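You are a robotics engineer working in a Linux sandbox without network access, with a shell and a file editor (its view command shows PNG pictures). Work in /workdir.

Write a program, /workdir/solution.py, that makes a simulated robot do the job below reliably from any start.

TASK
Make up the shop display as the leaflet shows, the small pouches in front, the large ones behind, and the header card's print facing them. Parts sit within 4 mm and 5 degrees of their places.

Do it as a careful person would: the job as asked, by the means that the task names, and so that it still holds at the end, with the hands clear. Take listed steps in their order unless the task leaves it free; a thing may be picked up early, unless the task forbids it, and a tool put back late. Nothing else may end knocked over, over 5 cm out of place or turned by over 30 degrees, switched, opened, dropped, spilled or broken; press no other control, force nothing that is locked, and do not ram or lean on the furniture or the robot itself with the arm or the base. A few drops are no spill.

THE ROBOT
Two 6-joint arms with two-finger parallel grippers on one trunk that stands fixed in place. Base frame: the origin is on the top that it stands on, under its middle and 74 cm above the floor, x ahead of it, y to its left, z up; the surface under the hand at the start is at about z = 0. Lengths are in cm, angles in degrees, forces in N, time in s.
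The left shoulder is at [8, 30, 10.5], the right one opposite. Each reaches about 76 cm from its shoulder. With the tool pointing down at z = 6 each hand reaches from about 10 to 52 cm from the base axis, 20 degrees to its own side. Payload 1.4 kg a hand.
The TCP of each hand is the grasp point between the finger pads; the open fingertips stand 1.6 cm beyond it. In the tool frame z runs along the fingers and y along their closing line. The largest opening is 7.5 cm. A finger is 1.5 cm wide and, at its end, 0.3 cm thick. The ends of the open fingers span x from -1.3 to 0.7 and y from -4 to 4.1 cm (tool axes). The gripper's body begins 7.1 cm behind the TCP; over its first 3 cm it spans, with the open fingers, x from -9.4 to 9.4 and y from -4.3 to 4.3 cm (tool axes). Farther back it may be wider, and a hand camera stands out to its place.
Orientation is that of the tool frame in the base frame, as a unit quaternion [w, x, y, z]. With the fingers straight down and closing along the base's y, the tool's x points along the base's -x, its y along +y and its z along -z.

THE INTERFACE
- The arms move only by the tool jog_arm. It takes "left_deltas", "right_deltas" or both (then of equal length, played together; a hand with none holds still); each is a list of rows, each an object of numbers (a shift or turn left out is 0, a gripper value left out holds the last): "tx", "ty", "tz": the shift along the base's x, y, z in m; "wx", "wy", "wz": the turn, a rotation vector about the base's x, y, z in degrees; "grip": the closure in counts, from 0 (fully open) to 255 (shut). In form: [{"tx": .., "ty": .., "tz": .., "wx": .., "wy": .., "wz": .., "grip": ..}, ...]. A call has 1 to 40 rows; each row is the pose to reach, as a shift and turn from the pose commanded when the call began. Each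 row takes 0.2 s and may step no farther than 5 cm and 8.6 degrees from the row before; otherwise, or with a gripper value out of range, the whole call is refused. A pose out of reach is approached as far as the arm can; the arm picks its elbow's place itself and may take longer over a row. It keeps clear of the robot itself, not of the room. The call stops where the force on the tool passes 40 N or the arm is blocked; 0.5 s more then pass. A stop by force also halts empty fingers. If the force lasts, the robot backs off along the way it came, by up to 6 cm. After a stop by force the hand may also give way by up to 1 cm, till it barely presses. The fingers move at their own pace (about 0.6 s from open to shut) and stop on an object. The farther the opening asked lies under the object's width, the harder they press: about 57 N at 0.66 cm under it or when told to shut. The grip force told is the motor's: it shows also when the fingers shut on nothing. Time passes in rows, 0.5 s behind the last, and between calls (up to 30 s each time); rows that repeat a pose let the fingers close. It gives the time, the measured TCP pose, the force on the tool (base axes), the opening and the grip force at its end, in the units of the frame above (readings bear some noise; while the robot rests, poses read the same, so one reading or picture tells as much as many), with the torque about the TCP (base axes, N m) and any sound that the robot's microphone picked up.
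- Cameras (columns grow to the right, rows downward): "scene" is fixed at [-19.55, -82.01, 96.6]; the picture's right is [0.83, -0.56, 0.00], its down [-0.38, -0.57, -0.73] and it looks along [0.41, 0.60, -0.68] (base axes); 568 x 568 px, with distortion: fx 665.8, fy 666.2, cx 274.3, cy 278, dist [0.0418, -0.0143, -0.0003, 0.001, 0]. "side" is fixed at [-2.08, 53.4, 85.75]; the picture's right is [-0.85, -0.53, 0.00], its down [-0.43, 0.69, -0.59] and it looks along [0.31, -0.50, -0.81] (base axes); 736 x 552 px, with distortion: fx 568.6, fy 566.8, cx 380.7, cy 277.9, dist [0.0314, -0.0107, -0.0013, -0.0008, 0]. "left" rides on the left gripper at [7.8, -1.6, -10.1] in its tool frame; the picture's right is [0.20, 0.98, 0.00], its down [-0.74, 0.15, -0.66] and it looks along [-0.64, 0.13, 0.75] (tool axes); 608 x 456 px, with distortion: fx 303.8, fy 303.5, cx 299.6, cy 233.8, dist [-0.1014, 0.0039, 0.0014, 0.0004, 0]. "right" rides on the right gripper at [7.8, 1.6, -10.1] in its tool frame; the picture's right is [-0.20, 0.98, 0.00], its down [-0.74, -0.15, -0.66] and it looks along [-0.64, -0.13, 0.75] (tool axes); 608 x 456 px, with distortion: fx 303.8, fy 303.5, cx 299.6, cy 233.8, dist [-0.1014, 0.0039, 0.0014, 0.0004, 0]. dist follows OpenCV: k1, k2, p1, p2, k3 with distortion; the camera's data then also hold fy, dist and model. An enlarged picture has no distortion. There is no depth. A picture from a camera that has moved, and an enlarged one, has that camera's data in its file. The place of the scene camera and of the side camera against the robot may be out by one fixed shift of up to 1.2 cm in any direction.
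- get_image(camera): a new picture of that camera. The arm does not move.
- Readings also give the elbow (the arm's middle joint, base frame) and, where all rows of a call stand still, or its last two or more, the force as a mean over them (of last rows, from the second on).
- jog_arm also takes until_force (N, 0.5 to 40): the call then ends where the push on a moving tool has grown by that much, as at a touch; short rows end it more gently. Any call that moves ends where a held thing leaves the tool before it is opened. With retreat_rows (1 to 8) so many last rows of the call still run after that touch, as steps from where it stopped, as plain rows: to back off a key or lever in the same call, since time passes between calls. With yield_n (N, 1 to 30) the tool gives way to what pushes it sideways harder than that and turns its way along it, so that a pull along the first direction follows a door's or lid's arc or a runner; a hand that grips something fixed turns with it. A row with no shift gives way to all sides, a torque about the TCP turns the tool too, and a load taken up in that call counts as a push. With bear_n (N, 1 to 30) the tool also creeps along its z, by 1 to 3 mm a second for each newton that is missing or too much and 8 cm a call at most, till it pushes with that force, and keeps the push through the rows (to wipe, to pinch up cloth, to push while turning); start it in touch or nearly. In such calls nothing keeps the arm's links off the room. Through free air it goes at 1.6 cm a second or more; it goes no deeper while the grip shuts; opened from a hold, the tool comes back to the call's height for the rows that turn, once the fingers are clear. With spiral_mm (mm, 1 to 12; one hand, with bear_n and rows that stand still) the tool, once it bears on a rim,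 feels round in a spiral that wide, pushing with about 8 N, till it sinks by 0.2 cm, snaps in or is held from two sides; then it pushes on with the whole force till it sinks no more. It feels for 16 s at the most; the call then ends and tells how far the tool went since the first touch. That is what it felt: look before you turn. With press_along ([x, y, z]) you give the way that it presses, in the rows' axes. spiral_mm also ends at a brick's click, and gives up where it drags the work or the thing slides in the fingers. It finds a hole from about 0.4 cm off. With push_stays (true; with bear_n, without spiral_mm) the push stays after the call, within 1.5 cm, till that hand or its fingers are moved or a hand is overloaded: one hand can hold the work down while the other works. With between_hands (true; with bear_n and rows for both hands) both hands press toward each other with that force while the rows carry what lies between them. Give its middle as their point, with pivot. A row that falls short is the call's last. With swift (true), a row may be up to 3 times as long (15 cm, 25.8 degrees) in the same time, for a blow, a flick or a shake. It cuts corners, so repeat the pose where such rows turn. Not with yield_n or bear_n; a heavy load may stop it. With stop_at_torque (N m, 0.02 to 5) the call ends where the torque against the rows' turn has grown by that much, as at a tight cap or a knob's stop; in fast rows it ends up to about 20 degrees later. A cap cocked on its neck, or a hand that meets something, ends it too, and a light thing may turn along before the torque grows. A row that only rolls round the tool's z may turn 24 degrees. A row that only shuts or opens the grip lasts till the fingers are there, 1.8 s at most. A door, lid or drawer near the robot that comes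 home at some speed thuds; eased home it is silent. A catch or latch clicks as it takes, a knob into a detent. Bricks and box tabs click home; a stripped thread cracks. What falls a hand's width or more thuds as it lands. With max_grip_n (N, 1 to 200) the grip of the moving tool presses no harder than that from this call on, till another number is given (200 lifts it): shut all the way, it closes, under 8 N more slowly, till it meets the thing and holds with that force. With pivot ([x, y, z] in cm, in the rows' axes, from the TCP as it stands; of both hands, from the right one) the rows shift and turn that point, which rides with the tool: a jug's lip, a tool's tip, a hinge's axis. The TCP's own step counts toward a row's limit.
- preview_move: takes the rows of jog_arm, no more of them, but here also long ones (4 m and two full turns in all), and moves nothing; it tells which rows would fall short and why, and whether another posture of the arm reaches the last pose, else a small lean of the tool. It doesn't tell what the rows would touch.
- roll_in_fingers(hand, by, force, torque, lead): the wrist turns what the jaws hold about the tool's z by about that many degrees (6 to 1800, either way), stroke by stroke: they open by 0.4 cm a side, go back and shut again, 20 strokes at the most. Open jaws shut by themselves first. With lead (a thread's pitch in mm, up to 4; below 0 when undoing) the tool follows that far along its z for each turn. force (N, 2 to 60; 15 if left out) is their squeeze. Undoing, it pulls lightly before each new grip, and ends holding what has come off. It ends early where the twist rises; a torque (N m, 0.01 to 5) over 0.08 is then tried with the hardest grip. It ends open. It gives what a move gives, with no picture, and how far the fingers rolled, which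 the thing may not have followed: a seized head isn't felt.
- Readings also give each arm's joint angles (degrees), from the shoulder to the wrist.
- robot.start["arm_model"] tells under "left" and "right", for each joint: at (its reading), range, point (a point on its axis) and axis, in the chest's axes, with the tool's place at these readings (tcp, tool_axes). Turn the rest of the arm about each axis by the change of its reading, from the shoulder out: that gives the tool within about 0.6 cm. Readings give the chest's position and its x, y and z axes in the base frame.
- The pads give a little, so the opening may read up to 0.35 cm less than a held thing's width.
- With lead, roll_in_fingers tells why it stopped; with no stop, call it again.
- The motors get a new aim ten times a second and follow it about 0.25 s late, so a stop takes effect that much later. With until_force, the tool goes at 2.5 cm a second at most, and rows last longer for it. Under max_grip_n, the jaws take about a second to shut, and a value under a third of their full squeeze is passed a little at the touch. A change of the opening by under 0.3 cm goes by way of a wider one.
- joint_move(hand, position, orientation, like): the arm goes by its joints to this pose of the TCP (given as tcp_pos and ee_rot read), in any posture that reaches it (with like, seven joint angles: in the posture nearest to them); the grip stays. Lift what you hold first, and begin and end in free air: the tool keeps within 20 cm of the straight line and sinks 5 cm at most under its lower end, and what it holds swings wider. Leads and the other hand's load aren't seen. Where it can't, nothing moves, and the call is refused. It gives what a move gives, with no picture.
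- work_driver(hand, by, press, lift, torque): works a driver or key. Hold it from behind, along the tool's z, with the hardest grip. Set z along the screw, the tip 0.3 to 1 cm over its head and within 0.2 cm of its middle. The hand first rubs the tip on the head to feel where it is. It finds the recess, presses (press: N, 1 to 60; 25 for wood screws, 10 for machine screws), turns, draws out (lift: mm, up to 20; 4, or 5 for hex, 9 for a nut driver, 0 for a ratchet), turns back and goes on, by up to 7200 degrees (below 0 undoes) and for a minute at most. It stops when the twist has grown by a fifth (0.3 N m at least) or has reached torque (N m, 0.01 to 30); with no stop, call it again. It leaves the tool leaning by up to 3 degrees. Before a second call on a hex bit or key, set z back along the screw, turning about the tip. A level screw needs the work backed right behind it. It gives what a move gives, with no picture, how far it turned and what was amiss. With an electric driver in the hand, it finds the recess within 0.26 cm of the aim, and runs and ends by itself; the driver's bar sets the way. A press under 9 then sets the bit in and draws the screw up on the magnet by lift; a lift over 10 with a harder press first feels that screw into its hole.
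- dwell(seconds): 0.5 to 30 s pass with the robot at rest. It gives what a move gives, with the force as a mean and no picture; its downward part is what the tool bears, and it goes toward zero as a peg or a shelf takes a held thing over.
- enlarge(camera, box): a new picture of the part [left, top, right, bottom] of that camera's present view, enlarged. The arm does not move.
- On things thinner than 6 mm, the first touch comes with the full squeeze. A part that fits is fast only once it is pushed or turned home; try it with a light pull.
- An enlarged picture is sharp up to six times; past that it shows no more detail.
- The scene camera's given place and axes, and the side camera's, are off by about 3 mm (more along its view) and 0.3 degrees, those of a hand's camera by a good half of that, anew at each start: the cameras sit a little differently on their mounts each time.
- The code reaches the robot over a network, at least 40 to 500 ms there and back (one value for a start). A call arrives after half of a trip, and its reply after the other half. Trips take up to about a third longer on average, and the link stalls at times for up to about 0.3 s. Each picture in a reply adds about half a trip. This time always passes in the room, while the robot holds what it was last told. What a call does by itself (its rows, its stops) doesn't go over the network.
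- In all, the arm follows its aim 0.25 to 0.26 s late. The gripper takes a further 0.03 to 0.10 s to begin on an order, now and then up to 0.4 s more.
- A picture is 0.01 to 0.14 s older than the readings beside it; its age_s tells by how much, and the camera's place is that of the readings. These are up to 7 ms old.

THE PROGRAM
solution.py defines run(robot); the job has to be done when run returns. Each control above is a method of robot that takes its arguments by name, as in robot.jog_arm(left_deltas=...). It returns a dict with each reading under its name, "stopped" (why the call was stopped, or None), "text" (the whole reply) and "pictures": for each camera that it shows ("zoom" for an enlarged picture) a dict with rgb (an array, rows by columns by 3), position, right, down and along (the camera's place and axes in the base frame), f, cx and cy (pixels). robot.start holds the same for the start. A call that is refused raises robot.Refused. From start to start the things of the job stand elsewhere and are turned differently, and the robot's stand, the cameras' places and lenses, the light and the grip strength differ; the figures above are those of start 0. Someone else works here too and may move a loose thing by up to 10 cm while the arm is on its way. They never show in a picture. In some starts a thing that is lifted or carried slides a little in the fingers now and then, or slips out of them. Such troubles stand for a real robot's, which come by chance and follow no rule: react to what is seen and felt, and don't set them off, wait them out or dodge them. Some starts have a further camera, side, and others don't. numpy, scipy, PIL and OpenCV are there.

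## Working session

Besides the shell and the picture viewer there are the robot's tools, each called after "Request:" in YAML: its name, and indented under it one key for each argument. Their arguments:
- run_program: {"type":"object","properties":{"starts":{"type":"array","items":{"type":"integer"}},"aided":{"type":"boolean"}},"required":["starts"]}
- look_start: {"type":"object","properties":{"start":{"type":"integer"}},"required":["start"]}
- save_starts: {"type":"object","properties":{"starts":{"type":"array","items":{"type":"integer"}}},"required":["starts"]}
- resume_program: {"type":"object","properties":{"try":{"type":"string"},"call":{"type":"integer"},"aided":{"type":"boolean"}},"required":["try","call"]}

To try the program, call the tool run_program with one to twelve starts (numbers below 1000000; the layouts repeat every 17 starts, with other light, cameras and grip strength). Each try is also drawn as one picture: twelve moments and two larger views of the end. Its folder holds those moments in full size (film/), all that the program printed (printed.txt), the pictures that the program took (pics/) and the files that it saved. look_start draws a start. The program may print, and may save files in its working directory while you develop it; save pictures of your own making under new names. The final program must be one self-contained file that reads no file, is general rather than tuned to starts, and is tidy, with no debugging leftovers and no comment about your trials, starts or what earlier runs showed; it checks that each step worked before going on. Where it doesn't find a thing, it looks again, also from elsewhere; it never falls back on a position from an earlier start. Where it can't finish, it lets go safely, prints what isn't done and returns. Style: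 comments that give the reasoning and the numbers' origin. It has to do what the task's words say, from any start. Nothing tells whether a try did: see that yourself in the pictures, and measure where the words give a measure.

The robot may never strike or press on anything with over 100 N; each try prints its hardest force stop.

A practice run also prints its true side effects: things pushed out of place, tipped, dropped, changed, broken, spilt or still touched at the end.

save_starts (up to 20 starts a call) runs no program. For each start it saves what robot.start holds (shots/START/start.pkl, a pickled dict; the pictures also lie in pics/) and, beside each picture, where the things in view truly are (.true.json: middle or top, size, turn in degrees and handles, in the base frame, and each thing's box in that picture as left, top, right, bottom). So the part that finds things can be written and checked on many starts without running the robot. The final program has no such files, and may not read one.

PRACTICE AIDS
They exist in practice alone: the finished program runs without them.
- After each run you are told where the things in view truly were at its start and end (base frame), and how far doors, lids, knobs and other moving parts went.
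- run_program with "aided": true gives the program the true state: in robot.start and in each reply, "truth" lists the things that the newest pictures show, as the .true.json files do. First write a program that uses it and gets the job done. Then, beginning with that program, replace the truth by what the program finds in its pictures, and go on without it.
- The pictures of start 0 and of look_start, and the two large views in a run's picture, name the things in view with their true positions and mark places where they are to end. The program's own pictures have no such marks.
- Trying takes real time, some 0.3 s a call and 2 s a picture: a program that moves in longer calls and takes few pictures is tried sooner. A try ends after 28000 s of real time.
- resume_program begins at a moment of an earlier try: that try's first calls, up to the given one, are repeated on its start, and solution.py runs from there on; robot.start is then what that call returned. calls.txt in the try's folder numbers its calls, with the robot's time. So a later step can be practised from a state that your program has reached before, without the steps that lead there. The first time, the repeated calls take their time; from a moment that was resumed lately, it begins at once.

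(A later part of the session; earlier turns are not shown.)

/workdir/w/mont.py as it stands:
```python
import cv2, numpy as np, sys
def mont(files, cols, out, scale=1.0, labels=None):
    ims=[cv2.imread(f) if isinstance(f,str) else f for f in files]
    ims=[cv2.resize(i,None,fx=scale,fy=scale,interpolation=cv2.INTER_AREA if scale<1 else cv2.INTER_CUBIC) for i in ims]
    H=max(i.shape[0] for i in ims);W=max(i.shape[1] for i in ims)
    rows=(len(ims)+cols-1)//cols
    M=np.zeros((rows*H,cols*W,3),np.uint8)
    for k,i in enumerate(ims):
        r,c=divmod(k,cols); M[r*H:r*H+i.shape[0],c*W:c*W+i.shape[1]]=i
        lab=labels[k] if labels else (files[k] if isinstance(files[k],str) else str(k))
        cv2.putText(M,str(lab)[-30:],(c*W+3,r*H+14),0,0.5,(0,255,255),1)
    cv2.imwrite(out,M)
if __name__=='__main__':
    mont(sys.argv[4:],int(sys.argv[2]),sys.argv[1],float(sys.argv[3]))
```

View /workdir/w/a.png

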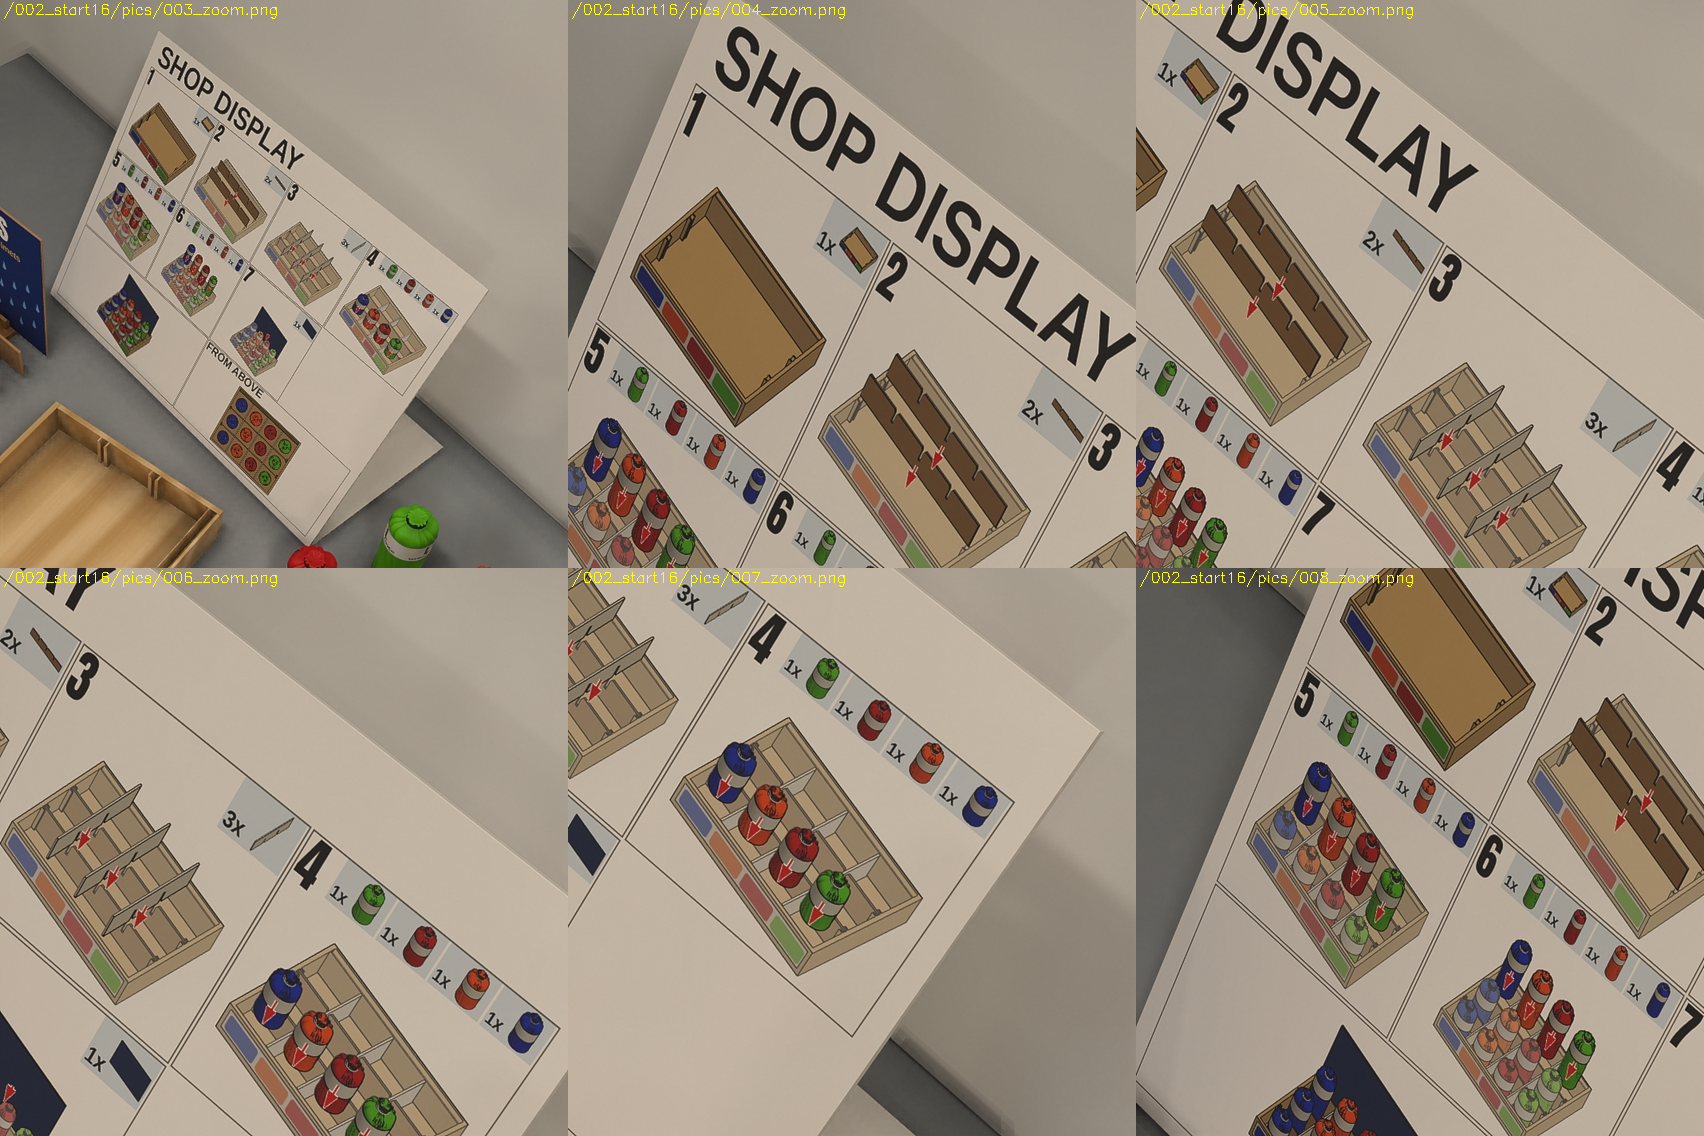

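View /workdir/w/b.png

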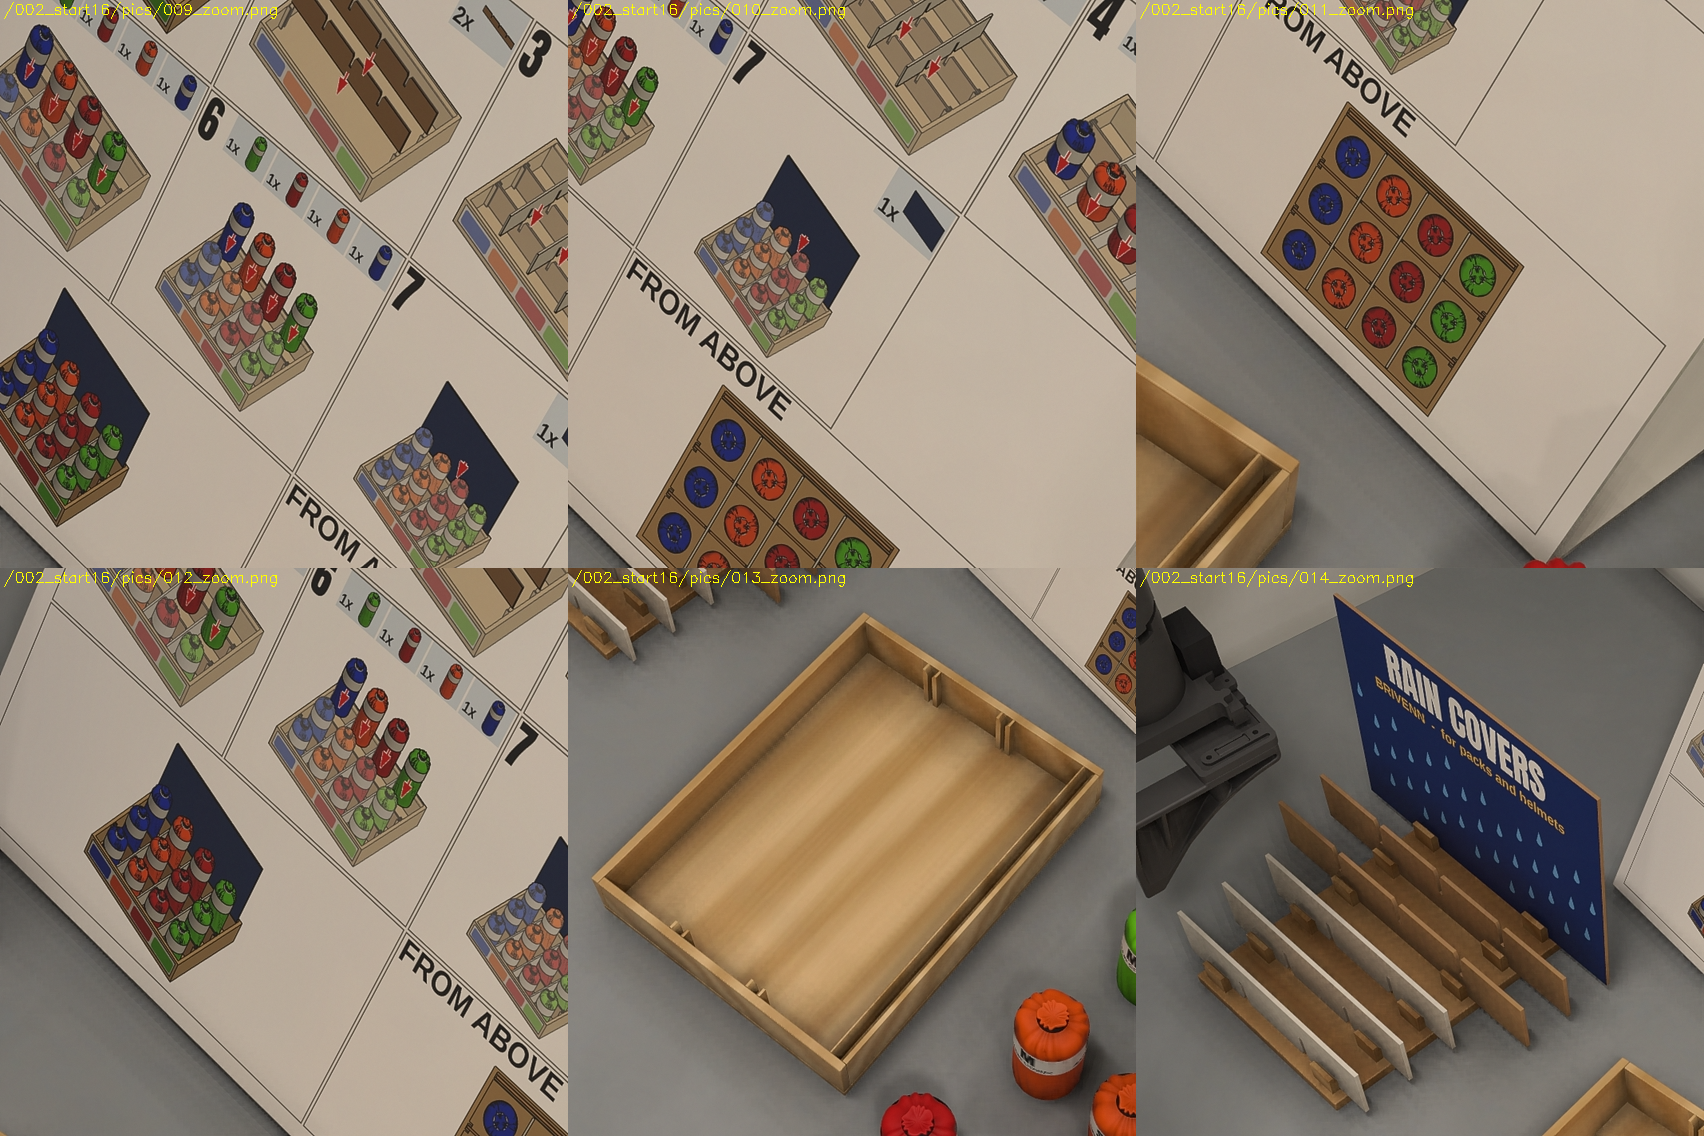

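```bash
cd /workdir
python - <<'E'
import pickle,numpy as np,json,glob
np.set_printoptions(precision=2,suppress=True,linewidth=200)
from scipy.spatial.transform import Rotation as Ro
for s in range(17):
    d=pickle.load(open(f'shots/{s}/start.pkl','rb'))
    out=[]
    for h in ('left','right'):
        m=d['arm_model'][h]; at=np.array(m['at']); P=np.array(m['point']);A=np.array(m['axis'])
        # bring to reference posture
        ref=np.array([0,0,0,90,0,90,0.])
        T=np.eye(4)
        for j in range(7):
            if j==2: continue
            R=Ro.from_rotvec(A[j]/np.linalg.norm(A[j])*np.radians(ref[j]-at[j])).as_matrix()
            M=np.eye(4);M[:3,:3]=R;M[:3,3]=P[j]-R@P[j];T=T@M
        out.append((T[:3,:3]@m['tcp']+T[:3,3]))
    print(s,d['left_tcp_pos'],d['right_tcp_pos'],out,[ (c,p['position'],p['f'],p['rgb'].shape[:2]) for c,p in d['pictures'].items() if c in('scene','side')], d['pictures']['left']['f'],d['pictures']['left']['rgb'].shape)
for s in range(17):
    T={}
    for f in sorted(glob.glob(f'/workdir/shots/{s}/pics/*.true.json')):
        for t in json.load(open(f))['things']:
            if 'pouch' in t['name']: T[t['name']]=t
    print(s,' '.join(f"{k.split()[0][0]}{k.split()[1][0]}({t['centre'][0]:.0f},{t['centre'][1]:.0f})" for k,t in T.items()))
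E
```

```text
0 [39.35, 29.73, 11.03] [39.96, -29.66, 12.08] [array([56.53, 30.  , 27.99]), array([ 56.53, -30.  ,  28.01])] [('scene', array([-19.55, -82.01,  96.6 ]), 665.8, (568, 568)), ('side', array([-2.08, 53.4 , 85.75]), 568.6, (552, 736))] 303.8 (456, 608, 3)
1 [39.53, 30.08, 11.02] [39.78, -29.7, 11.75] [array([56.52, 30.  , 28.01]), array([ 56.53, -30.01,  28.01])] [('scene', array([ 8.56, 59.8 , 91.25]), 570.3, (568, 568)), ('side', array([  1.03, -72.01,  37.65]), 700.8, (552, 736))] 303.8 (456, 608, 3)
2 [25.0, 48.79, 13.62] [39.71, -29.71, 11.84] [array([56.53, 30.  , 27.99]), array([ 56.53, -30.  ,  28.  ])] [('scene', array([-41.45, -70.58,  78.9 ]), 774.2, (568, 568)), ('side', array([  42.61, -132.66,   97.74]), 750.2, (552, 736))] 303.8 (456, 608, 3)
3 [24.56, 49.01, 10.37] [39.73, -29.71, 11.87] [array([56.53, 30.  , 28.01]), array([ 56.53, -29.99,  28.  ])] [('scene', array([ 5.18, 63.6 , 88.82]), 555.1, (568, 568)), ('side', array([ -1.79, -34.26,  88.85]), 617.3, (552, 736))] 303.8 (456, 608, 3)
4 [39.79, 29.67, 10.08] [39.82, -29.7, 12.35] [array([56.52, 30.  , 27.99]), array([ 56.52, -30.  ,  28.01])] [('scene', array([ 42.58, -45.34,  92.02]), 639.7, (568, 568)), ('side', array([-12.01,  12.46, 144.84]), 750.2, (552, 736))] 303.8 (456, 608, 3)
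5 [39.75, 29.67, 11.21] [39.77, -29.68, 11.86] [array([56.53, 30.  , 28.01]), array([ 56.52, -29.99,  28.01])] [('scene', array([-6.63, 66.35, 80.61]), 593.0, (568, 568)), ('side', array([-16.66,  13.89, 136.24]), 750.2, (552, 736))] 303.8 (456, 608, 3)
6 [39.81, 29.71, 11.94] [39.58, -29.73, 12.52] [array([56.52, 30.01, 28.  ]), array([ 56.53, -29.99,  28.  ])] [('scene', array([-9.63, 38.07, 90.79]), 496.5, (568, 568)), ('side', array([48.18, 54.47, 90.8 ]), 518.6, (552, 736))] 303.8 (456, 608, 3)
7 [19.77, 52.54, 11.63] [29.88, -24.29, 12.37] [array([56.53, 30.  , 28.  ]), array([ 56.53, -29.99,  28.  ])] [('scene', array([-34.52, -18.41,  64.95]), 523.3, (568, 568)), ('side', array([-90.17, -52.93, 101.49]), 750.2, (552, 736))] 303.8 (456, 608, 3)
8 [29.85, 24.26, 12.72] [39.77, -29.58, 12.58] [array([56.52, 30.  , 28.  ]), array([ 56.53, -30.  ,  28.  ])] [('scene', array([-8.16,  0.5 , 62.43]), 231.3, (568, 568)), ('side', array([-2.24, 49.66, 89.49]), 562.7, (552, 736))] 303.8 (456, 608, 3)
9 [39.85, 29.83, 11.92] [39.78, -29.55, 12.68] [array([56.52, 29.99, 27.99]), array([ 56.53, -30.  ,  28.  ])] [('scene', array([-10.62,  49.4 ,  83.4 ]), 572.9, (568, 568)), ('side', array([57.81, 56.99, 83.41]), 595.3, (552, 736))] 303.8 (456, 608, 3)
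10 [22.0, 51.05, 10.79] [39.72, -29.68, 11.92] [array([56.53, 30.  , 28.  ]), array([ 56.52, -30.  ,  28.01])] [('scene', array([-29.6 , -48.22,  63.25]), 578.6, (568, 568)), ('side', array([ -28.49, -126.94,   98.83]), 750.2, (552, 736))] 303.8 (456, 608, 3)
11 [30.55, 29.71, 13.27] [39.8, -29.65, 12.68] [array([56.53, 30.  , 28.02]), array([ 56.52, -30.  ,  27.99])] [('scene', array([-10.26,  47.92,  86.96]), 515.8, (568, 568)), ('side', array([ -4.89, -76.76, 108.71]), 750.2, (552, 736))] 303.8 (456, 608, 3)
12 [39.65, 29.71, 11.62] [39.93, -29.57, 12.67] [array([56.53, 30.  , 28.01]), array([ 56.53, -30.  ,  28.  ])] [('scene', array([-16.73,  60.07,  66.3 ]), 523.0, (568, 568)), ('side', array([-11.34, -80.4 , 100.8 ]), 750.2, (552, 736))] 303.8 (456, 608, 3)
13 [39.65, 29.65, 10.98] [39.69, -29.7, 11.85] [array([56.53, 30.  , 28.01]), array([ 56.53, -29.99,  28.  ])] [('scene', array([-18.32,  78.97, 123.37]), 774.2, (568, 568)), ('side', array([ -5.4 , -43.29,  80.69]), 607.6, (552, 736))] 303.8 (456, 608, 3)
14 [39.75, 29.65, 10.14] [39.75, -29.66, 11.75] [array([56.52, 30.  , 28.  ]), array([ 56.53, -29.99,  27.99])] [('scene', array([48.32, 69.32, 96.52]), 543.1, (568, 568)), ('side', array([-13.68,  20.91, 143.05]), 750.2, (552, 736))] 303.8 (456, 608, 3)
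15 [39.85, 29.67, 10.87] [39.77, -29.67, 11.76] [array([56.52, 30.  , 28.  ]), array([ 56.53, -30.  ,  28.01])] [('scene', array([-27.73, -38.34,  63.19]), 629.8, (568, 568)), ('side', array([-75.42, -84.02,  98.71]), 750.2, (552, 736))] 303.8 (456, 608, 3)
16 [23.92, 49.71, 13.0] [39.82, -29.7, 12.53] [array([56.53, 30.01, 28.  ]), array([ 56.53, -30.  ,  27.99])] [('scene', array([  7.14, -31.33,  92.48]), 550.3, (568, 568)), ('side', array([60.7 , 60.18, 92.48]), 504.3, (552, 736))] 303.8 (456, 608, 3)
0 sb(21,-36) so(31,-26) sr(14,-15) sg(21,-18) mb(31,-37) mo(33,-19) mr(44,-36) mg(41,-18) lb(39,-26)
1 sb(22,-24) so(33,-16) sr(21,-8) sg(25,-17) mb(32,-27) mo(32,-7) mr(39,-24) mg(41,-7) lb(40,-16)
2 sb(13,-19) so(32,-21) sr(16,1) sg(24,-15) mb(32,-29) mo(32,-7) mr(40,-27) mg(39,-6) lb(41,-17)
3 sb(22,-24) so(32,-15) sr(16,-6) sg(24,-8) mb(32,-24) mo(33,-7) mr(48,-28) mg(39,-8) lb(39,-16)
4 sb(14,-14) so(31,-8) sr(16,8) sg(17,-4) mb(31,-15) mo(32,1) mr(48,-15) mg(32,8) lb(41,-6)
5 sb(24,-30) so(32,-22) sr(11,-3) sg(24,-11) mb(33,-32) mo(32,-14) mr(44,-31) mg(41,-12) lb(39,-22)
6 sb(19,-36) so(33,-28) sr(14,-10) sg(19,-29) mb(32,-34) mo(32,-19) mr(41,-32) mg(40,-16) lb(40,-25)
7 sb(4,12) so(18,0) sr(21,13) sg(14,8) mb(12,-6) mo(26,8) mr(15,-12) mg(30,0) lb(24,-3)
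8 sb(16,-24) so(34,-29) sr(24,-18) sg(24,-29) mb(31,-39) mo(31,-18) mr(39,-38) mg(40,-17) lb(42,-26)
9 sb(15,-25) so(32,-21) sr(23,-18) sg(24,-27) mb(32,-38) mo(32,-12) mr(44,-34) mg(41,-18) lb(40,-25)
10 sb(12,-18) so(28,-23) sr(9,-6) sg(19,-12) mb(27,-31) mo(27,-14) mr(34,-32) mg(35,-14) lb(35,-22)
11 sb(16,-24) so(32,-28) sr(25,-18) sg(24,-29) mb(32,-36) mo(32,-20) mr(39,-38) mg(40,-17) lb(39,-26)
12 sb(25,-36) so(32,-27) sr(23,-18) sg(16,-26) mb(32,-38) mo(33,-20) mr(47,-28) mg(40,-18) lb(40,-26)
13 sb(15,-15) so(32,-7) sr(14,5) sg(24,-3) mb(33,-16) mo(22,9) mr(39,-15) mg(35,2) lb(40,-7)
14 sb(15,-13) so(32,-8) sr(17,2) sg(20,-5) mb(32,-16) mo(32,2) mr(40,-14) mg(39,3) lb(40,-4)
15 sb(14,-14) so(31,-5) sr(17,4) sg(22,-6) mb(31,-18) mo(32,2) mr(39,-16) mg(38,3) lb(39,-6)
16 sb(17,-23) so(33,-14) sr(23,-7) sg(12,-10) mb(32,-27) mo(32,-7) mr(49,-24) mg(41,-7) lb(39,-16)
```

```bash
cd /workdir; python - <<'E'
import pickle,numpy as np
np.set_printoptions(precision=3,suppress=True,linewidth=200)
from scipy.spatial.transform import Rotation as Ro
for s in (0,7):
    d=pickle.load(open(f'shots/{s}/start.pkl','rb'))
    for h in ('left','right'):
        m=d['arm_model'][h]; at=np.array(m['at']); P=np.array(m['point']);A=np.array(m['axis'])
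        ref=np.array([0,0,0,90,0,90,0.])
        T=np.eye(4)
        print(h)
        for j in range(7):
            if j==2: continue
            print(j,T[:3,:3]@P[j]+T[:3,3],T[:3,:3]@A[j])
            R=Ro.from_rotvec(A[j]/np.linalg.norm(A[j])*np.radians(ref[j]-at[j])).as_matrix()
            M=np.eye(4);M[:3,:3]=R;M[:3,3]=P[j]-R@P[j];T=T@M
        print(T[:3,:3]@m['tcp']+T[:3,3]); print(T[:3,:3]@np.array(m['tool_axes']).T)
        p=d['pictures'][h]; R=Ro.from_quat(np.roll(d[h+'_ee_rot'],-1)).as_matrix()
        print('cam',R.T@(p['position']-d[h+'_tcp_pos']),R.T@p['right'],R.T@p['down'],R.T@p['along'])
E
python w/mont.py w/a.png 3 0.8 shots/{2,4,7,8,11,14}/pics/000_left.png shots/{2,4,7}/pics/000_side.png
```

```text
left
0 [ 6.   30.   -4.09] [ 0.  0. -1.]
1 [ 8.    29.993  0.   ] [0. 1. 0.]
3 [ 7.996 29.999 26.404] [0. 1. 0.]
4 [32.502 29.992 32.399] [0. 1. 0.]
5 [39.901 29.995 36.349] [ 0. -0.  1.]
6 [43.426 29.993 32.393] [-1.  0.  0.]
[56.527 29.999 27.993]
[[-0.  0.  1.]
 [-0.  1. -0.]
 [-1. -0. -0.]]
cam [  7.791  -1.601 -10.23 ] [ 0.203  0.979 -0.   ] [-0.739  0.153 -0.656] [-0.642  0.133  0.755]
right
0 [  6.   -30.    -4.09] [0. 0. 1.]
1 [  8. -30.   0.] [0. 1. 0.]
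3 [  8.003 -30.     26.401] [0. 1. 0.]
4 [ 32.502 -29.992  32.405] [0. 1. 0.]
5 [ 39.896 -30.002  36.351] [ 0. -0. -1.]
6 [ 43.433 -29.999  32.401] [ 1. -0.  0.]
[ 56.528 -29.999  28.009]
[[ 0.  0.  1.]
 [-0.  1. -0.]
 [-1. -0.  0.]]
cam [  7.758   1.627 -10.263] [-0.204  0.979 -0.001] [-0.739 -0.155 -0.656] [-0.642 -0.134  0.755]
left
0 [ 6.   30.   -4.09] [ 0.  0. -1.]
1 [ 7.998 29.999  0.   ] [-0.  1.  0.]
3 [ 7.994 29.998 26.404] [-0.  1. -0.]
4 [32.502 29.998 32.4  ] [-0.  1.  0.]
5 [39.894 30.001 36.354] [-0. -0.  1.]
6 [43.432 30.002 32.403] [-1. -0.  0.]
[56.531 30.003 28.005]
[[-0. -0.  1.]
 [ 0.  1.  0.]
 [-1.  0. -0.]]
cam [  7.8    -1.571 -10.16 ] [ 0.202  0.979 -0.001] [-0.738  0.151 -0.658] [-0.644  0.134  0.753]
right
0 [  6.   -30.    -4.09] [0. 0. 1.]
1 [  7.998 -30.     -0.   ] [-0.  1.  0.]
3 [  7.997 -29.999  26.401] [-0.  1. -0.]
4 [ 32.503 -29.996  32.403] [-0.  1.  0.]
5 [ 39.905 -29.995  36.355] [-0.  0. -1.]
6 [ 43.438 -29.993  32.399] [1. 0. 0.]
[ 56.529 -29.994  28.002]
[[ 0. -0.  1.]
 [ 0.  1.  0.]
 [-1.  0.  0.]]
cam [  7.748   1.63  -10.167] [-0.203  0.979 -0.001] [-0.739 -0.153 -0.656] [-0.643 -0.133  0.754]
```

View /workdir/w/a.png

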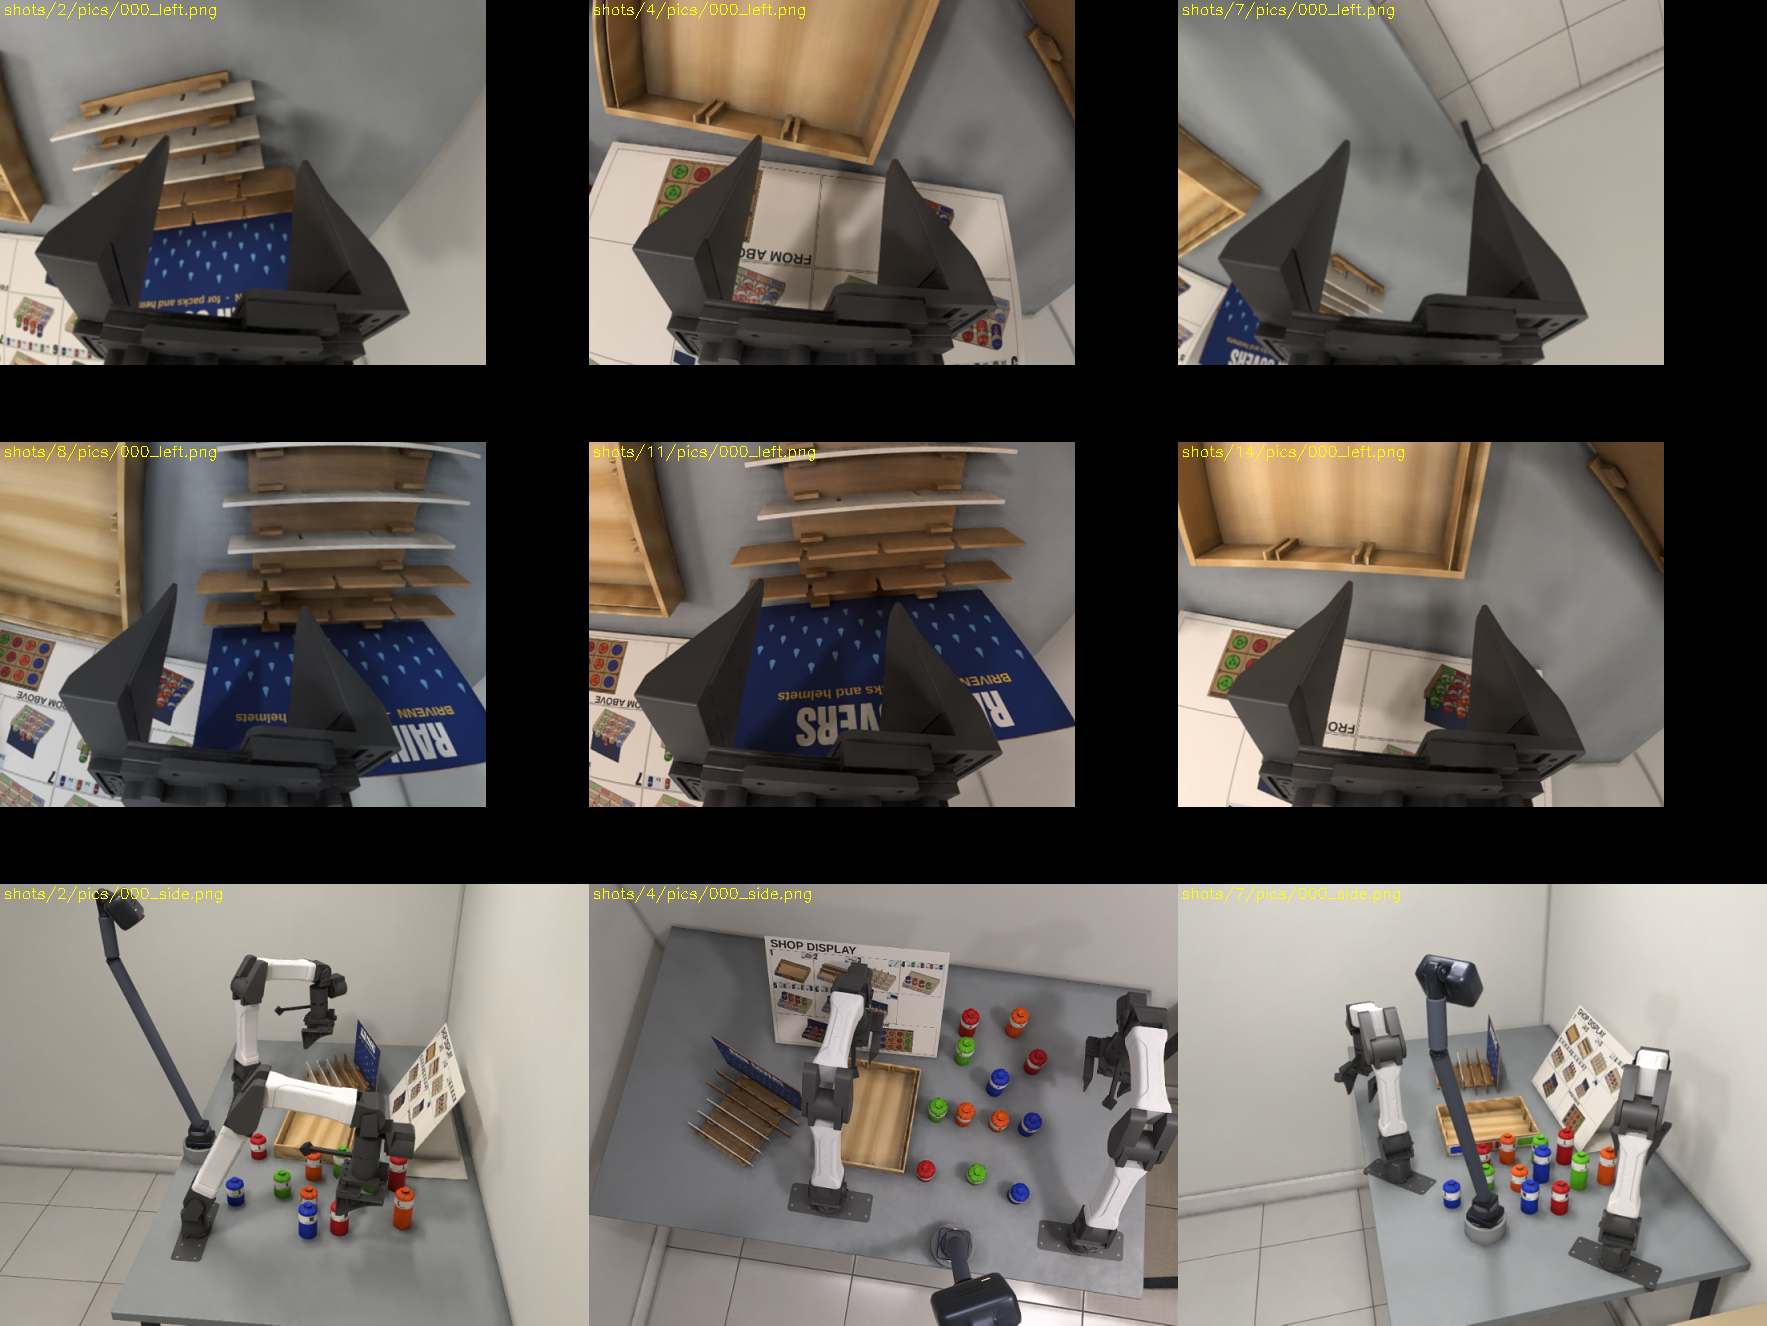

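```bash
cd /workdir; mkdir -p dev; cat > dev/kin.py <<'E'
import numpy as np, cv2, pickle, time
from scipy.spatial.transform import Rotation
D=np.pi/180
def rot(v):
    return cv2.Rodrigues(np.asarray(v,float))[0]
def rotvec(R):
    return Rotation.from_matrix(R).as_rotvec()
def rx(a): c,s=np.cos(a),np.sin(a); return np.array([[1,0,0],[0,c,-s],[0,s,c]])
def ry(a): c,s=np.cos(a),np.sin(a); return np.array([[c,0,s],[0,1,0],[-s,0,c]])
def rz(a): c,s=np.cos(a),np.sin(a); return np.array([[c,-s,0],[s,c,0],[0,0,1]])
def pose(R=None,p=(0,0,0)):
    T=np.eye(4)
    if R is not None: T[:3,:3]=R
    T[:3,3]=p; return T
def inv(T): return pose(T[:3,:3].T,-T[:3,:3].T@T[:3,3])
def app(T,P): return np.asarray(P,float)@T[:3,:3].T+T[:3,3]
BASE={'left':np.array([6.,30,10.5]),'right':np.array([6.,-30,10.5])}
R_TOOL=np.array([[0,0,1.],[0,1,0],[-1,0,0]])
LIM=np.array([[-148,148],[-88,118],[-88,85],[-88,88],[-88,88],[-118,118]])*D
L2=np.hypot(24.5,6); A2=np.arctan2(6,24.5)
def fk(h,q,links=False):
    R0=rz(q[0]); s=BASE[h]+R0@[2,0,0]
    R1=R0@ry(q[1]); e=s+R1@[0,0,26.4]
    R2=R1@ry(q[2]); w=e+R2@[24.5,0,6]
    R3=R2@ry(q[3]); c=w+R3@[7.4,0,0]
    R=R3@rz(q[4])@rx(q[5])@R_TOOL
    T=pose(R,c+R@[4.4,0,16.63])
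    return (T,(s,e,w,c),(R0,R1,R2,R3)) if links else T
def ik(h,T):
    R=T[:3,:3]; c=T[:3,3]-R@[4.4,0,16.63]-BASE[h]
    q0=np.arctan2(c[1],c[0]); M=rz(-q0)@R@R_TOOL.T
    z=M[:,0]; pitch=np.arctan2(-z[2],z[0]); q4=np.arcsin(np.clip(z[1],-1,1))
    N=rz(-q4)@ry(-pitch)@M; q5=np.arctan2(N[2,1],N[1,1])
    r=np.hypot(c[0],c[1])-2-7.4*np.cos(pitch); hh=c[2]+7.4*np.sin(pitch)
    d=np.hypot(r,hh)
    if d>26.4+L2-0.05 or d<3: return None
    q1=np.arctan2(r,hh)-np.arccos((26.4**2+d*d-L2**2)/(2*26.4*d))
    f=np.arctan2(-(hh-26.4*np.cos(q1)),r-26.4*np.sin(q1))+A2
    return np.array([q0,q1,f-q1,(pitch-f+np.pi)%(2*np.pi)-np.pi,q4,q5])
def margin(q): return -1 if q is None else min((q-LIM[:,0]).min(),(LIM[:,1]-q).min())/D
def rq(r,h):
    a=np.array(r[h+'_joint angles']); s=-1 if h=='left' else 1
    return np.array([s*a[0],a[1],a[3]-90,a[4],-s*(a[5]-90),s*a[6]])*D
def rT(r,h): return pose(Rotation.from_quat(np.roll(r[h+'_ee_rot'],-1)).as_matrix(),r[h+'_tcp_pos'])
def row(T0,T):
    w=rotvec(T[:3,:3]@T0[:3,:3].T)/D; t=(T[:3,3]-T0[:3,3])/100
    return dict(tx=t[0],ty=t[1],tz=t[2],wx=w[0],wy=w[1],wz=w[2])
def tool(p,yaw,tilt=0,side=0):
    """fingers down; yaw = heading of tool -x; tilt leans the fingers toward that heading"""
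    return pose(rz(yaw*D)@ry(-tilt*D)@rx(side*D)@np.diag([-1.,1,-1]),p)
E
cat > dev/bot0.py <<'E'
from kin import *
class Bot:
    def __init__(s,robot):
        s.robot=robot; s.r=robot.start; s.log=[]; s.n=0
        s.cmd={h:rT(s.r,h) for h in BASE}
    def call(s,name,**k):
        r=getattr(s.robot,name)(**k); s.n+=1
        if 'left_tcp_pos' in r: s.r=r
        s.log.append(dict(n=s.n,name=name,args=k,cmd=dict(s.cmd),r={a:b for a,b in r.items() if a!='pictures'}))
        return r
    def sync(s,h):
        T=rT(s.r,h); s.cmd[h]=T
        return s.call('joint_move',hand=h,position=list(s.r[h+'_tcp_pos']),orientation=list(s.r[h+'_ee_rot']))
    def path(s,h,Ts,grip=None,**k):
        for i in range(0,len(Ts),40):
            rows=[row(s.cmd[h],T) for T in Ts[i:i+40]]
            if grip is not None:
                for x in rows: x['grip']=grip
            s.cmd[h]=Ts[i:i+40][-1]
            r=s.call('jog_arm',**{h+'_deltas':rows},**k)
            if r['stopped'] or 'reach' in r['text']: print('STOP',s.n,r['stopped'],[l for l in r['text'].split('\n') if 'reach' in l])
        return r
    def goq(s,h,q,**k):
        q0=ik(h,s.cmd[h]); n=1
        while True:
            Ts=[fk(h,q0+(q-q0)*i/n) for i in range(n+1)]
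            if all(np.linalg.norm(a[:3,3]-b[:3,3])<4 and np.linalg.norm(rotvec(a[:3,:3]@b[:3,:3].T))<8*D for a,b in zip(Ts,Ts[1:])): break
            n+=1
        return s.path(h,Ts[1:],**k)
    def go(s,h,T,**k):
        q=ik(h,T); assert margin(q)>1,(h,T,q)
        return s.goq(h,q,**k)
    def line(s,h,T,step=2,**k):
        T0=s.cmd[h]; w=rotvec(T[:3,:3]@T0[:3,:3].T); d=T[:3,3]-T0[:3,3]
        n=int(max(np.linalg.norm(d)/step,np.linalg.norm(w)/D/6))+1
        return s.path(h,[pose(rot(w*i/n)@T0[:3,:3],T0[:3,3]+d*i/n) for i in range(1,n+1)],**k)
    def save(s): pickle.dump(s.log,open('log.pkl','wb'))
E
python - <<'E'
import sys; sys.path.insert(0,'dev')
from kin import *
np.set_printoptions(precision=2,suppress=True,linewidth=200)
for s in (0,2,7):
    d=pickle.load(open(f'shots/{s}/start.pkl','rb'))
    for h in BASE:
        q=rq(d,h); print(q/D, ik(h,rT(d,h))/D, fk(h,q)[:3,3],d[h+'_tcp_pos'])
E
cat > solution.py <<'E'
import sys,os
print(os.getcwd(),os.path.exists('/workdir/dev/kin.py'))
sys.path.insert(0,'/workdir/dev')
from bot0 import *
np.set_printoptions(precision=2,suppress=True,linewidth=200)
def run(robot):
    b=Bot(robot); h='right'
    def show(tag): print(tag,b.r['t'],'err',(ik(h,rT(b.r,h))-ik(h,b.cmd[h]))/D,'dp',rT(b.r,h)[:3,3]-b.cmd[h][:3,3],'F',b.r[h+'_wrist_force'])
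    b.call('jog_arm',right_deltas=[{}]); show('zero')
    r=b.sync(h); show('sync'); print(r['text'])
    b.go(h,tool([36,-20,22],20,35)); show('up')
    b.call('dwell',seconds=1); show('dwell')
    q=ik(h,b.cmd[h]); print(q/D)
    for a in (0.2,0.4,0.6,0.8,1.0,1.5,2,3,2.8,2.6,2.2,1.8,1.4,1,0.5,0,-1,-2,0):
        b.goq(h,q+a*D); show(a)
    b.save()
E
```

```text
[ -0.4  26.4 -14.1  80.6  -0.1  -0.4] [ -0.35  26.38 -14.12  80.6   -0.13  -0.35] [39.34 29.71 11.01] [39.35, 29.73, 11.03]
[  0.3  25.9 -16.2  81.1   0.4   0.4] [  0.34  25.91 -16.24  81.13   0.35   0.46] [ 39.96 -29.68  12.07] [39.96, -29.66, 12.08]
[38.7  5.8  5.9 77.9  0.3 38.4] [38.63  5.77  5.96 77.89  0.29 38.4 ] [24.99 48.83 13.63] [25.0, 48.79, 13.62]
[  0.4  26.6 -16.5  81.9   0.3  -0.5] [  0.39  26.55 -16.37  81.89   0.34  -0.53] [ 39.76 -29.72  11.85] [39.71, -29.71, 11.84]
[50.9  3.3 13.2 72.9  0.4 50.7] [50.91  3.37 13.11 72.99  0.44 50.57] [19.78 52.54 11.62] [19.77, 52.54, 11.63]
[11.2  5.  10.  76.6  0.3 11.3] [11.24  4.98  9.99 76.6   0.31 11.23] [ 29.88 -24.3   12.36] [29.88, -24.29, 12.37]
```

Request:
run_program:
  starts: [16]

```text
start 16: the program ran to its end; ended at 22 s after 23 calls; force stops 0; side effects: none; picture: runs/004_start16/film.png
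truly, at the start (base frame, cm): display tray middle [31.8, 12.4, 2.2], turned -166.0 degrees; short divider middle [27.3, 44.0, 2.7], turned -83.0 degrees; short divider middle [30.9, 44.4, 2.7], turned -83.0 degrees; short divider middle [34.4, 44.8, 2.7], turned -83.0 degrees; long divider middle [38.0, 45.2, 2.7], turned -83.0 degrees; long divider middle [41.6, 45.6, 2.7], turned -83.0 degrees; header card middle [45.5, 46.0, 9.1], turned -83.0 degrees; small blue pouch middle [17.0, -22.6, 3.6], turned -104.0 degrees; small orange pouch middle [33.1, -13.5, 3.6], turned -90.0 degrees; small red pouch middle [22.6, -6.9, 3.6], turned -133.0 degrees; small green pouch middle [12.4, -10.0, 3.6], turned -56.0 degrees; medium blue pouch middle [31.9, -26.7, 4.5], turned 148.0 degrees; medium orange pouch middle [32.3, -7.1, 4.5], turned -79.0 degrees; medium red pouch middle [48.9, -23.6, 4.5], turned -75.0 degrees; medium green pouch middle [41.3, -6.6, 4.5], turned -89.0 degrees; large blue pouch middle [39.3, -16.4, 5.4], turned -90.0 degrees
truly, at the end (base frame, cm): display tray middle [31.8, 12.4, 2.2], turned -166.0 degrees; short divider middle [27.3, 44.0, 2.7], turned -83.0 degrees; short divider middle [30.9, 44.4, 2.7], turned -83.0 degrees; short divider middle [34.4, 44.8, 2.7], turned -83.0 degrees; long divider middle [38.0, 45.2, 2.7], turned -83.0 degrees; long divider middle [41.6, 45.6, 2.7], turned -83.0 degrees; header card middle [45.5, 46.0, 9.1], turned -83.0 degrees; small blue pouch middle [17.0, -22.6, 3.6], turned -104.0 degrees; small orange pouch middle [33.1, -13.5, 3.6], turned -90.0 degrees; small red pouch middle [22.6, -6.9, 3.6], turned -133.0 degrees; small green pouch middle [12.4, -10.0, 3.6], turned -56.0 degrees;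 medium blue pouch middle [31.9, -26.7, 4.5], turned 148.0 degrees; medium orange pouch middle [32.3, -7.1, 4.5], turned -79.0 degrees; medium red pouch middle [48.9, -23.6, 4.5], turned -75.0 degrees; medium green pouch middle [41.3, -6.6, 4.5], turned -89.0 degrees; large blue pouch middle [39.3, -16.4, 5.4], turned -90.0 degrees
ment: [-0.03, 0.02, -0.02]
left_opening: 7.5
left_gripper_force: 0.1
left_joint angles: [-41.4, 5.3, 0.0, 97.9, 76.5, 90.2, -41.2]
left_elbow: [9.64, 32.86, 36.8]
right_tcp_pos: [39.82, -29.68, 12.54]
right_ee_rot: [-0.015, 0.0, 1.0, 0.001]
right_wrist_force: [0.7, 1.2, 0.1]
right_moment: [0.03, 0.0, -0.03]
right_opening: 7.51
right_gripper_force: 0.1
right_joint angles: [0.4, 26.5, 0.0, 72.0, 83.2, 89.8, 0.4]
right_elbow: [20.02, -29.81, 33.94]
chest position: [0.0, 0.0, 10.49]
chest axes: [[1.0, 0.0, 0.0], [0.0, 1.0, 0.0], [0.0, 0.0, 1.0]]
up 3.6 err [ 0.    0.01 -0.21  0.17  0.35 -0.06] dp [-0.04  0.09  0.09] F [3.0, 0.4, 3.9]
dwell 5.3 err [ 0.04  0.   -0.18  0.16  0.19  0.05] dp [-0.04  0.07  0.08] F [2.3, 0.0, 1.0]
[18.07 -9.97  5.94 59.05  1.1  -1.58]
0.2 6.2 err [ 0.   -0.11 -0.12  0.18 -0.03  0.02] dp [-0.06 -0.03  0.1 ] F [0.5, 0.0, 0.2]
0.4 7.0 err [ 0.12 -0.19 -0.15  0.03 -0.26  0.15] dp [-0.01 -0.    0.18] F [0.8, -0.1, 1.5]
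0.6 7.9 err [ 0.05 -0.14 -0.38  0.02  0.03  0.01] dp [0.05 0.06 0.29] F [0.8, 0.1, 1.3]
0.8 8.8 err [ 0.17 -0.19 -0.06  0.23 -0.32  0.13] dp [-0.11 -0.02  0.09] F [-3.4, -2.3, -4.4]
1.0 9.7 err [ 0.06 -0.39 -0.02 -0.16 -0.19 -0.01] dp [ 0.01 -0.02  0.23] F [-0.2, 0.3, 1.3]
1.5 10.5 err [-0.09 -0.19 -0.31 -0.01 -0.11 -0.31] dp [ 0.09 -0.08  0.27] F [-1.5, -1.4, -1.6]
2 11.4 err [-0.09 -0.47  0.1  -0.34 -0.38  0.01] dp [ 0.09 -0.14  0.22] F [2.8, -0.3, 4.6]
3 12.3 err [ 0.12 -0.22 -0.12 -0.2  -0.59 -0.12] dp [ 0.12 -0.07  0.18] F [1.4, 0.3, 1.7]
2.8 13.1 err [ 0.25  0.14 -0.14  0.15 -0.25  0.15] dp [-0.02  0.07 -0.01] F [1.9, -0.1, 1.5]
2.6 14.0 err [ 0.11  0.3  -0.12  0.35  0.17  0.07] dp [-0.1   0.08 -0.12] F [-0.1, 0.8, -0.3]
2.2 14.9 err [ 0.27  0.35  0.12  0.33 -0.1   0.29] dp [-0.16  0.08 -0.28] F [-0.8, 1.0, -3.0]
1.8 15.8 err [ 0.16  0.12  0.4  -0.11  0.27  0.16] dp [-0.12  0.14 -0.27] F [1.3, 0.3, -0.9]
1.4 16.6 err [0.11 0.04 0.28 0.01 0.15 0.31] dp [-0.12  0.09 -0.18] F [-1.4, 1.1, -3.5]
1 17.5 err [-0.16  0.24  0.14  0.18  0.31 -0.07] dp [-0.06 -0.02 -0.23] F [1.3, 1.6, 0.3]
0.5 18.5 err [0.17 0.21 0.21 0.22 0.12 0.15] dp [-0.15  0.1  -0.26] F [4.3, 0.0, 3.9]
0 19.3 err [ 0.2   0.05  0.16  0.03 -0.16  0.35] dp [-0.07  0.07 -0.13] F [3.2, 1.2, 3.2]
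-1 20.2 err [ 0.03  0.43 -0.1   0.56  0.31  0.14] dp [-0.12  0.08 -0.27] F [-1.0, -0.1, -1.6]
-2 21.1 err [0.23 0.22 0.04 0.18 0.11 0.33] dp [-0.07  0.18 -0.19] F [3.2, 2.0, 4.0]
0 21.9 err [-0.34 -0.03 -0.36 -0.04  0.03 -0.4 ] dp [ 0.16 -0.17  0.24] F [0.5, -0.5, 1.0]
```

```bash
cd /workdir; head -8 runs/004_start16/printed.txt; ls runs/004_start16; cat > solution.py <<'E'
import sys,os
sys.path.insert(0,'/workdir/dev')
from bot0 import *
np.set_printoptions(precision=2,suppress=True,linewidth=200)
def run(robot):
    b=Bot(robot); h='right'
    def show(tag): print(tag,b.r['t'],'err',(ik(h,rT(b.r,h))-ik(h,b.cmd[h]))/D,'p',rT(b.r,h)[:3,3]-p0,'F',b.r[h+'_wrist_force'])
    r=b.sync(h); p0=np.array([36,-20,22])
    b.go(h,tool([36,-20,22],20,35)); show('up')
    for i in range(4): b.call('dwell',seconds=0.5); show('dwell')
    for i in range(4): b.path(h,[b.cmd[h]]); show('zero')
    for i in range(3): b.path(h,[b.cmd[h]]*5); show('zero5')
    for ax in range(3):
        for d in [0.05]*8+[-0.05]*8:
            T=b.cmd[h].copy(); T[ax,3]+=d; b.path(h,[T]); show(f'{ax} {T[ax,3]-p0[ax]:.2f}')
    b.save()
E
```

```text
/workdir/runs/004_start16 True
zero 0.9 err [ 0.04  0.   -0.03  0.02 -0.   -0.07] dp [0.   0.02 0.01] F [1.1, -0.2, -0.6]
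sync 1.8 err [0. 0. 0. 0. 0. 0.] dp [0. 0. 0.] F [0.7, 1.2, 0.1]
t: 1.8
left_tcp_pos: [23.92, 49.71, 13.0]
left_ee_rot: [0.002, -0.001, 1.0, 0.004]
left_wrist_force: [0.4, -0.3, 0.0]
left_moment: [-0.03, 0.02, -0.02]
calls.txt
film
film.png
log.pkl
pics
printed.txt
solution.py
```

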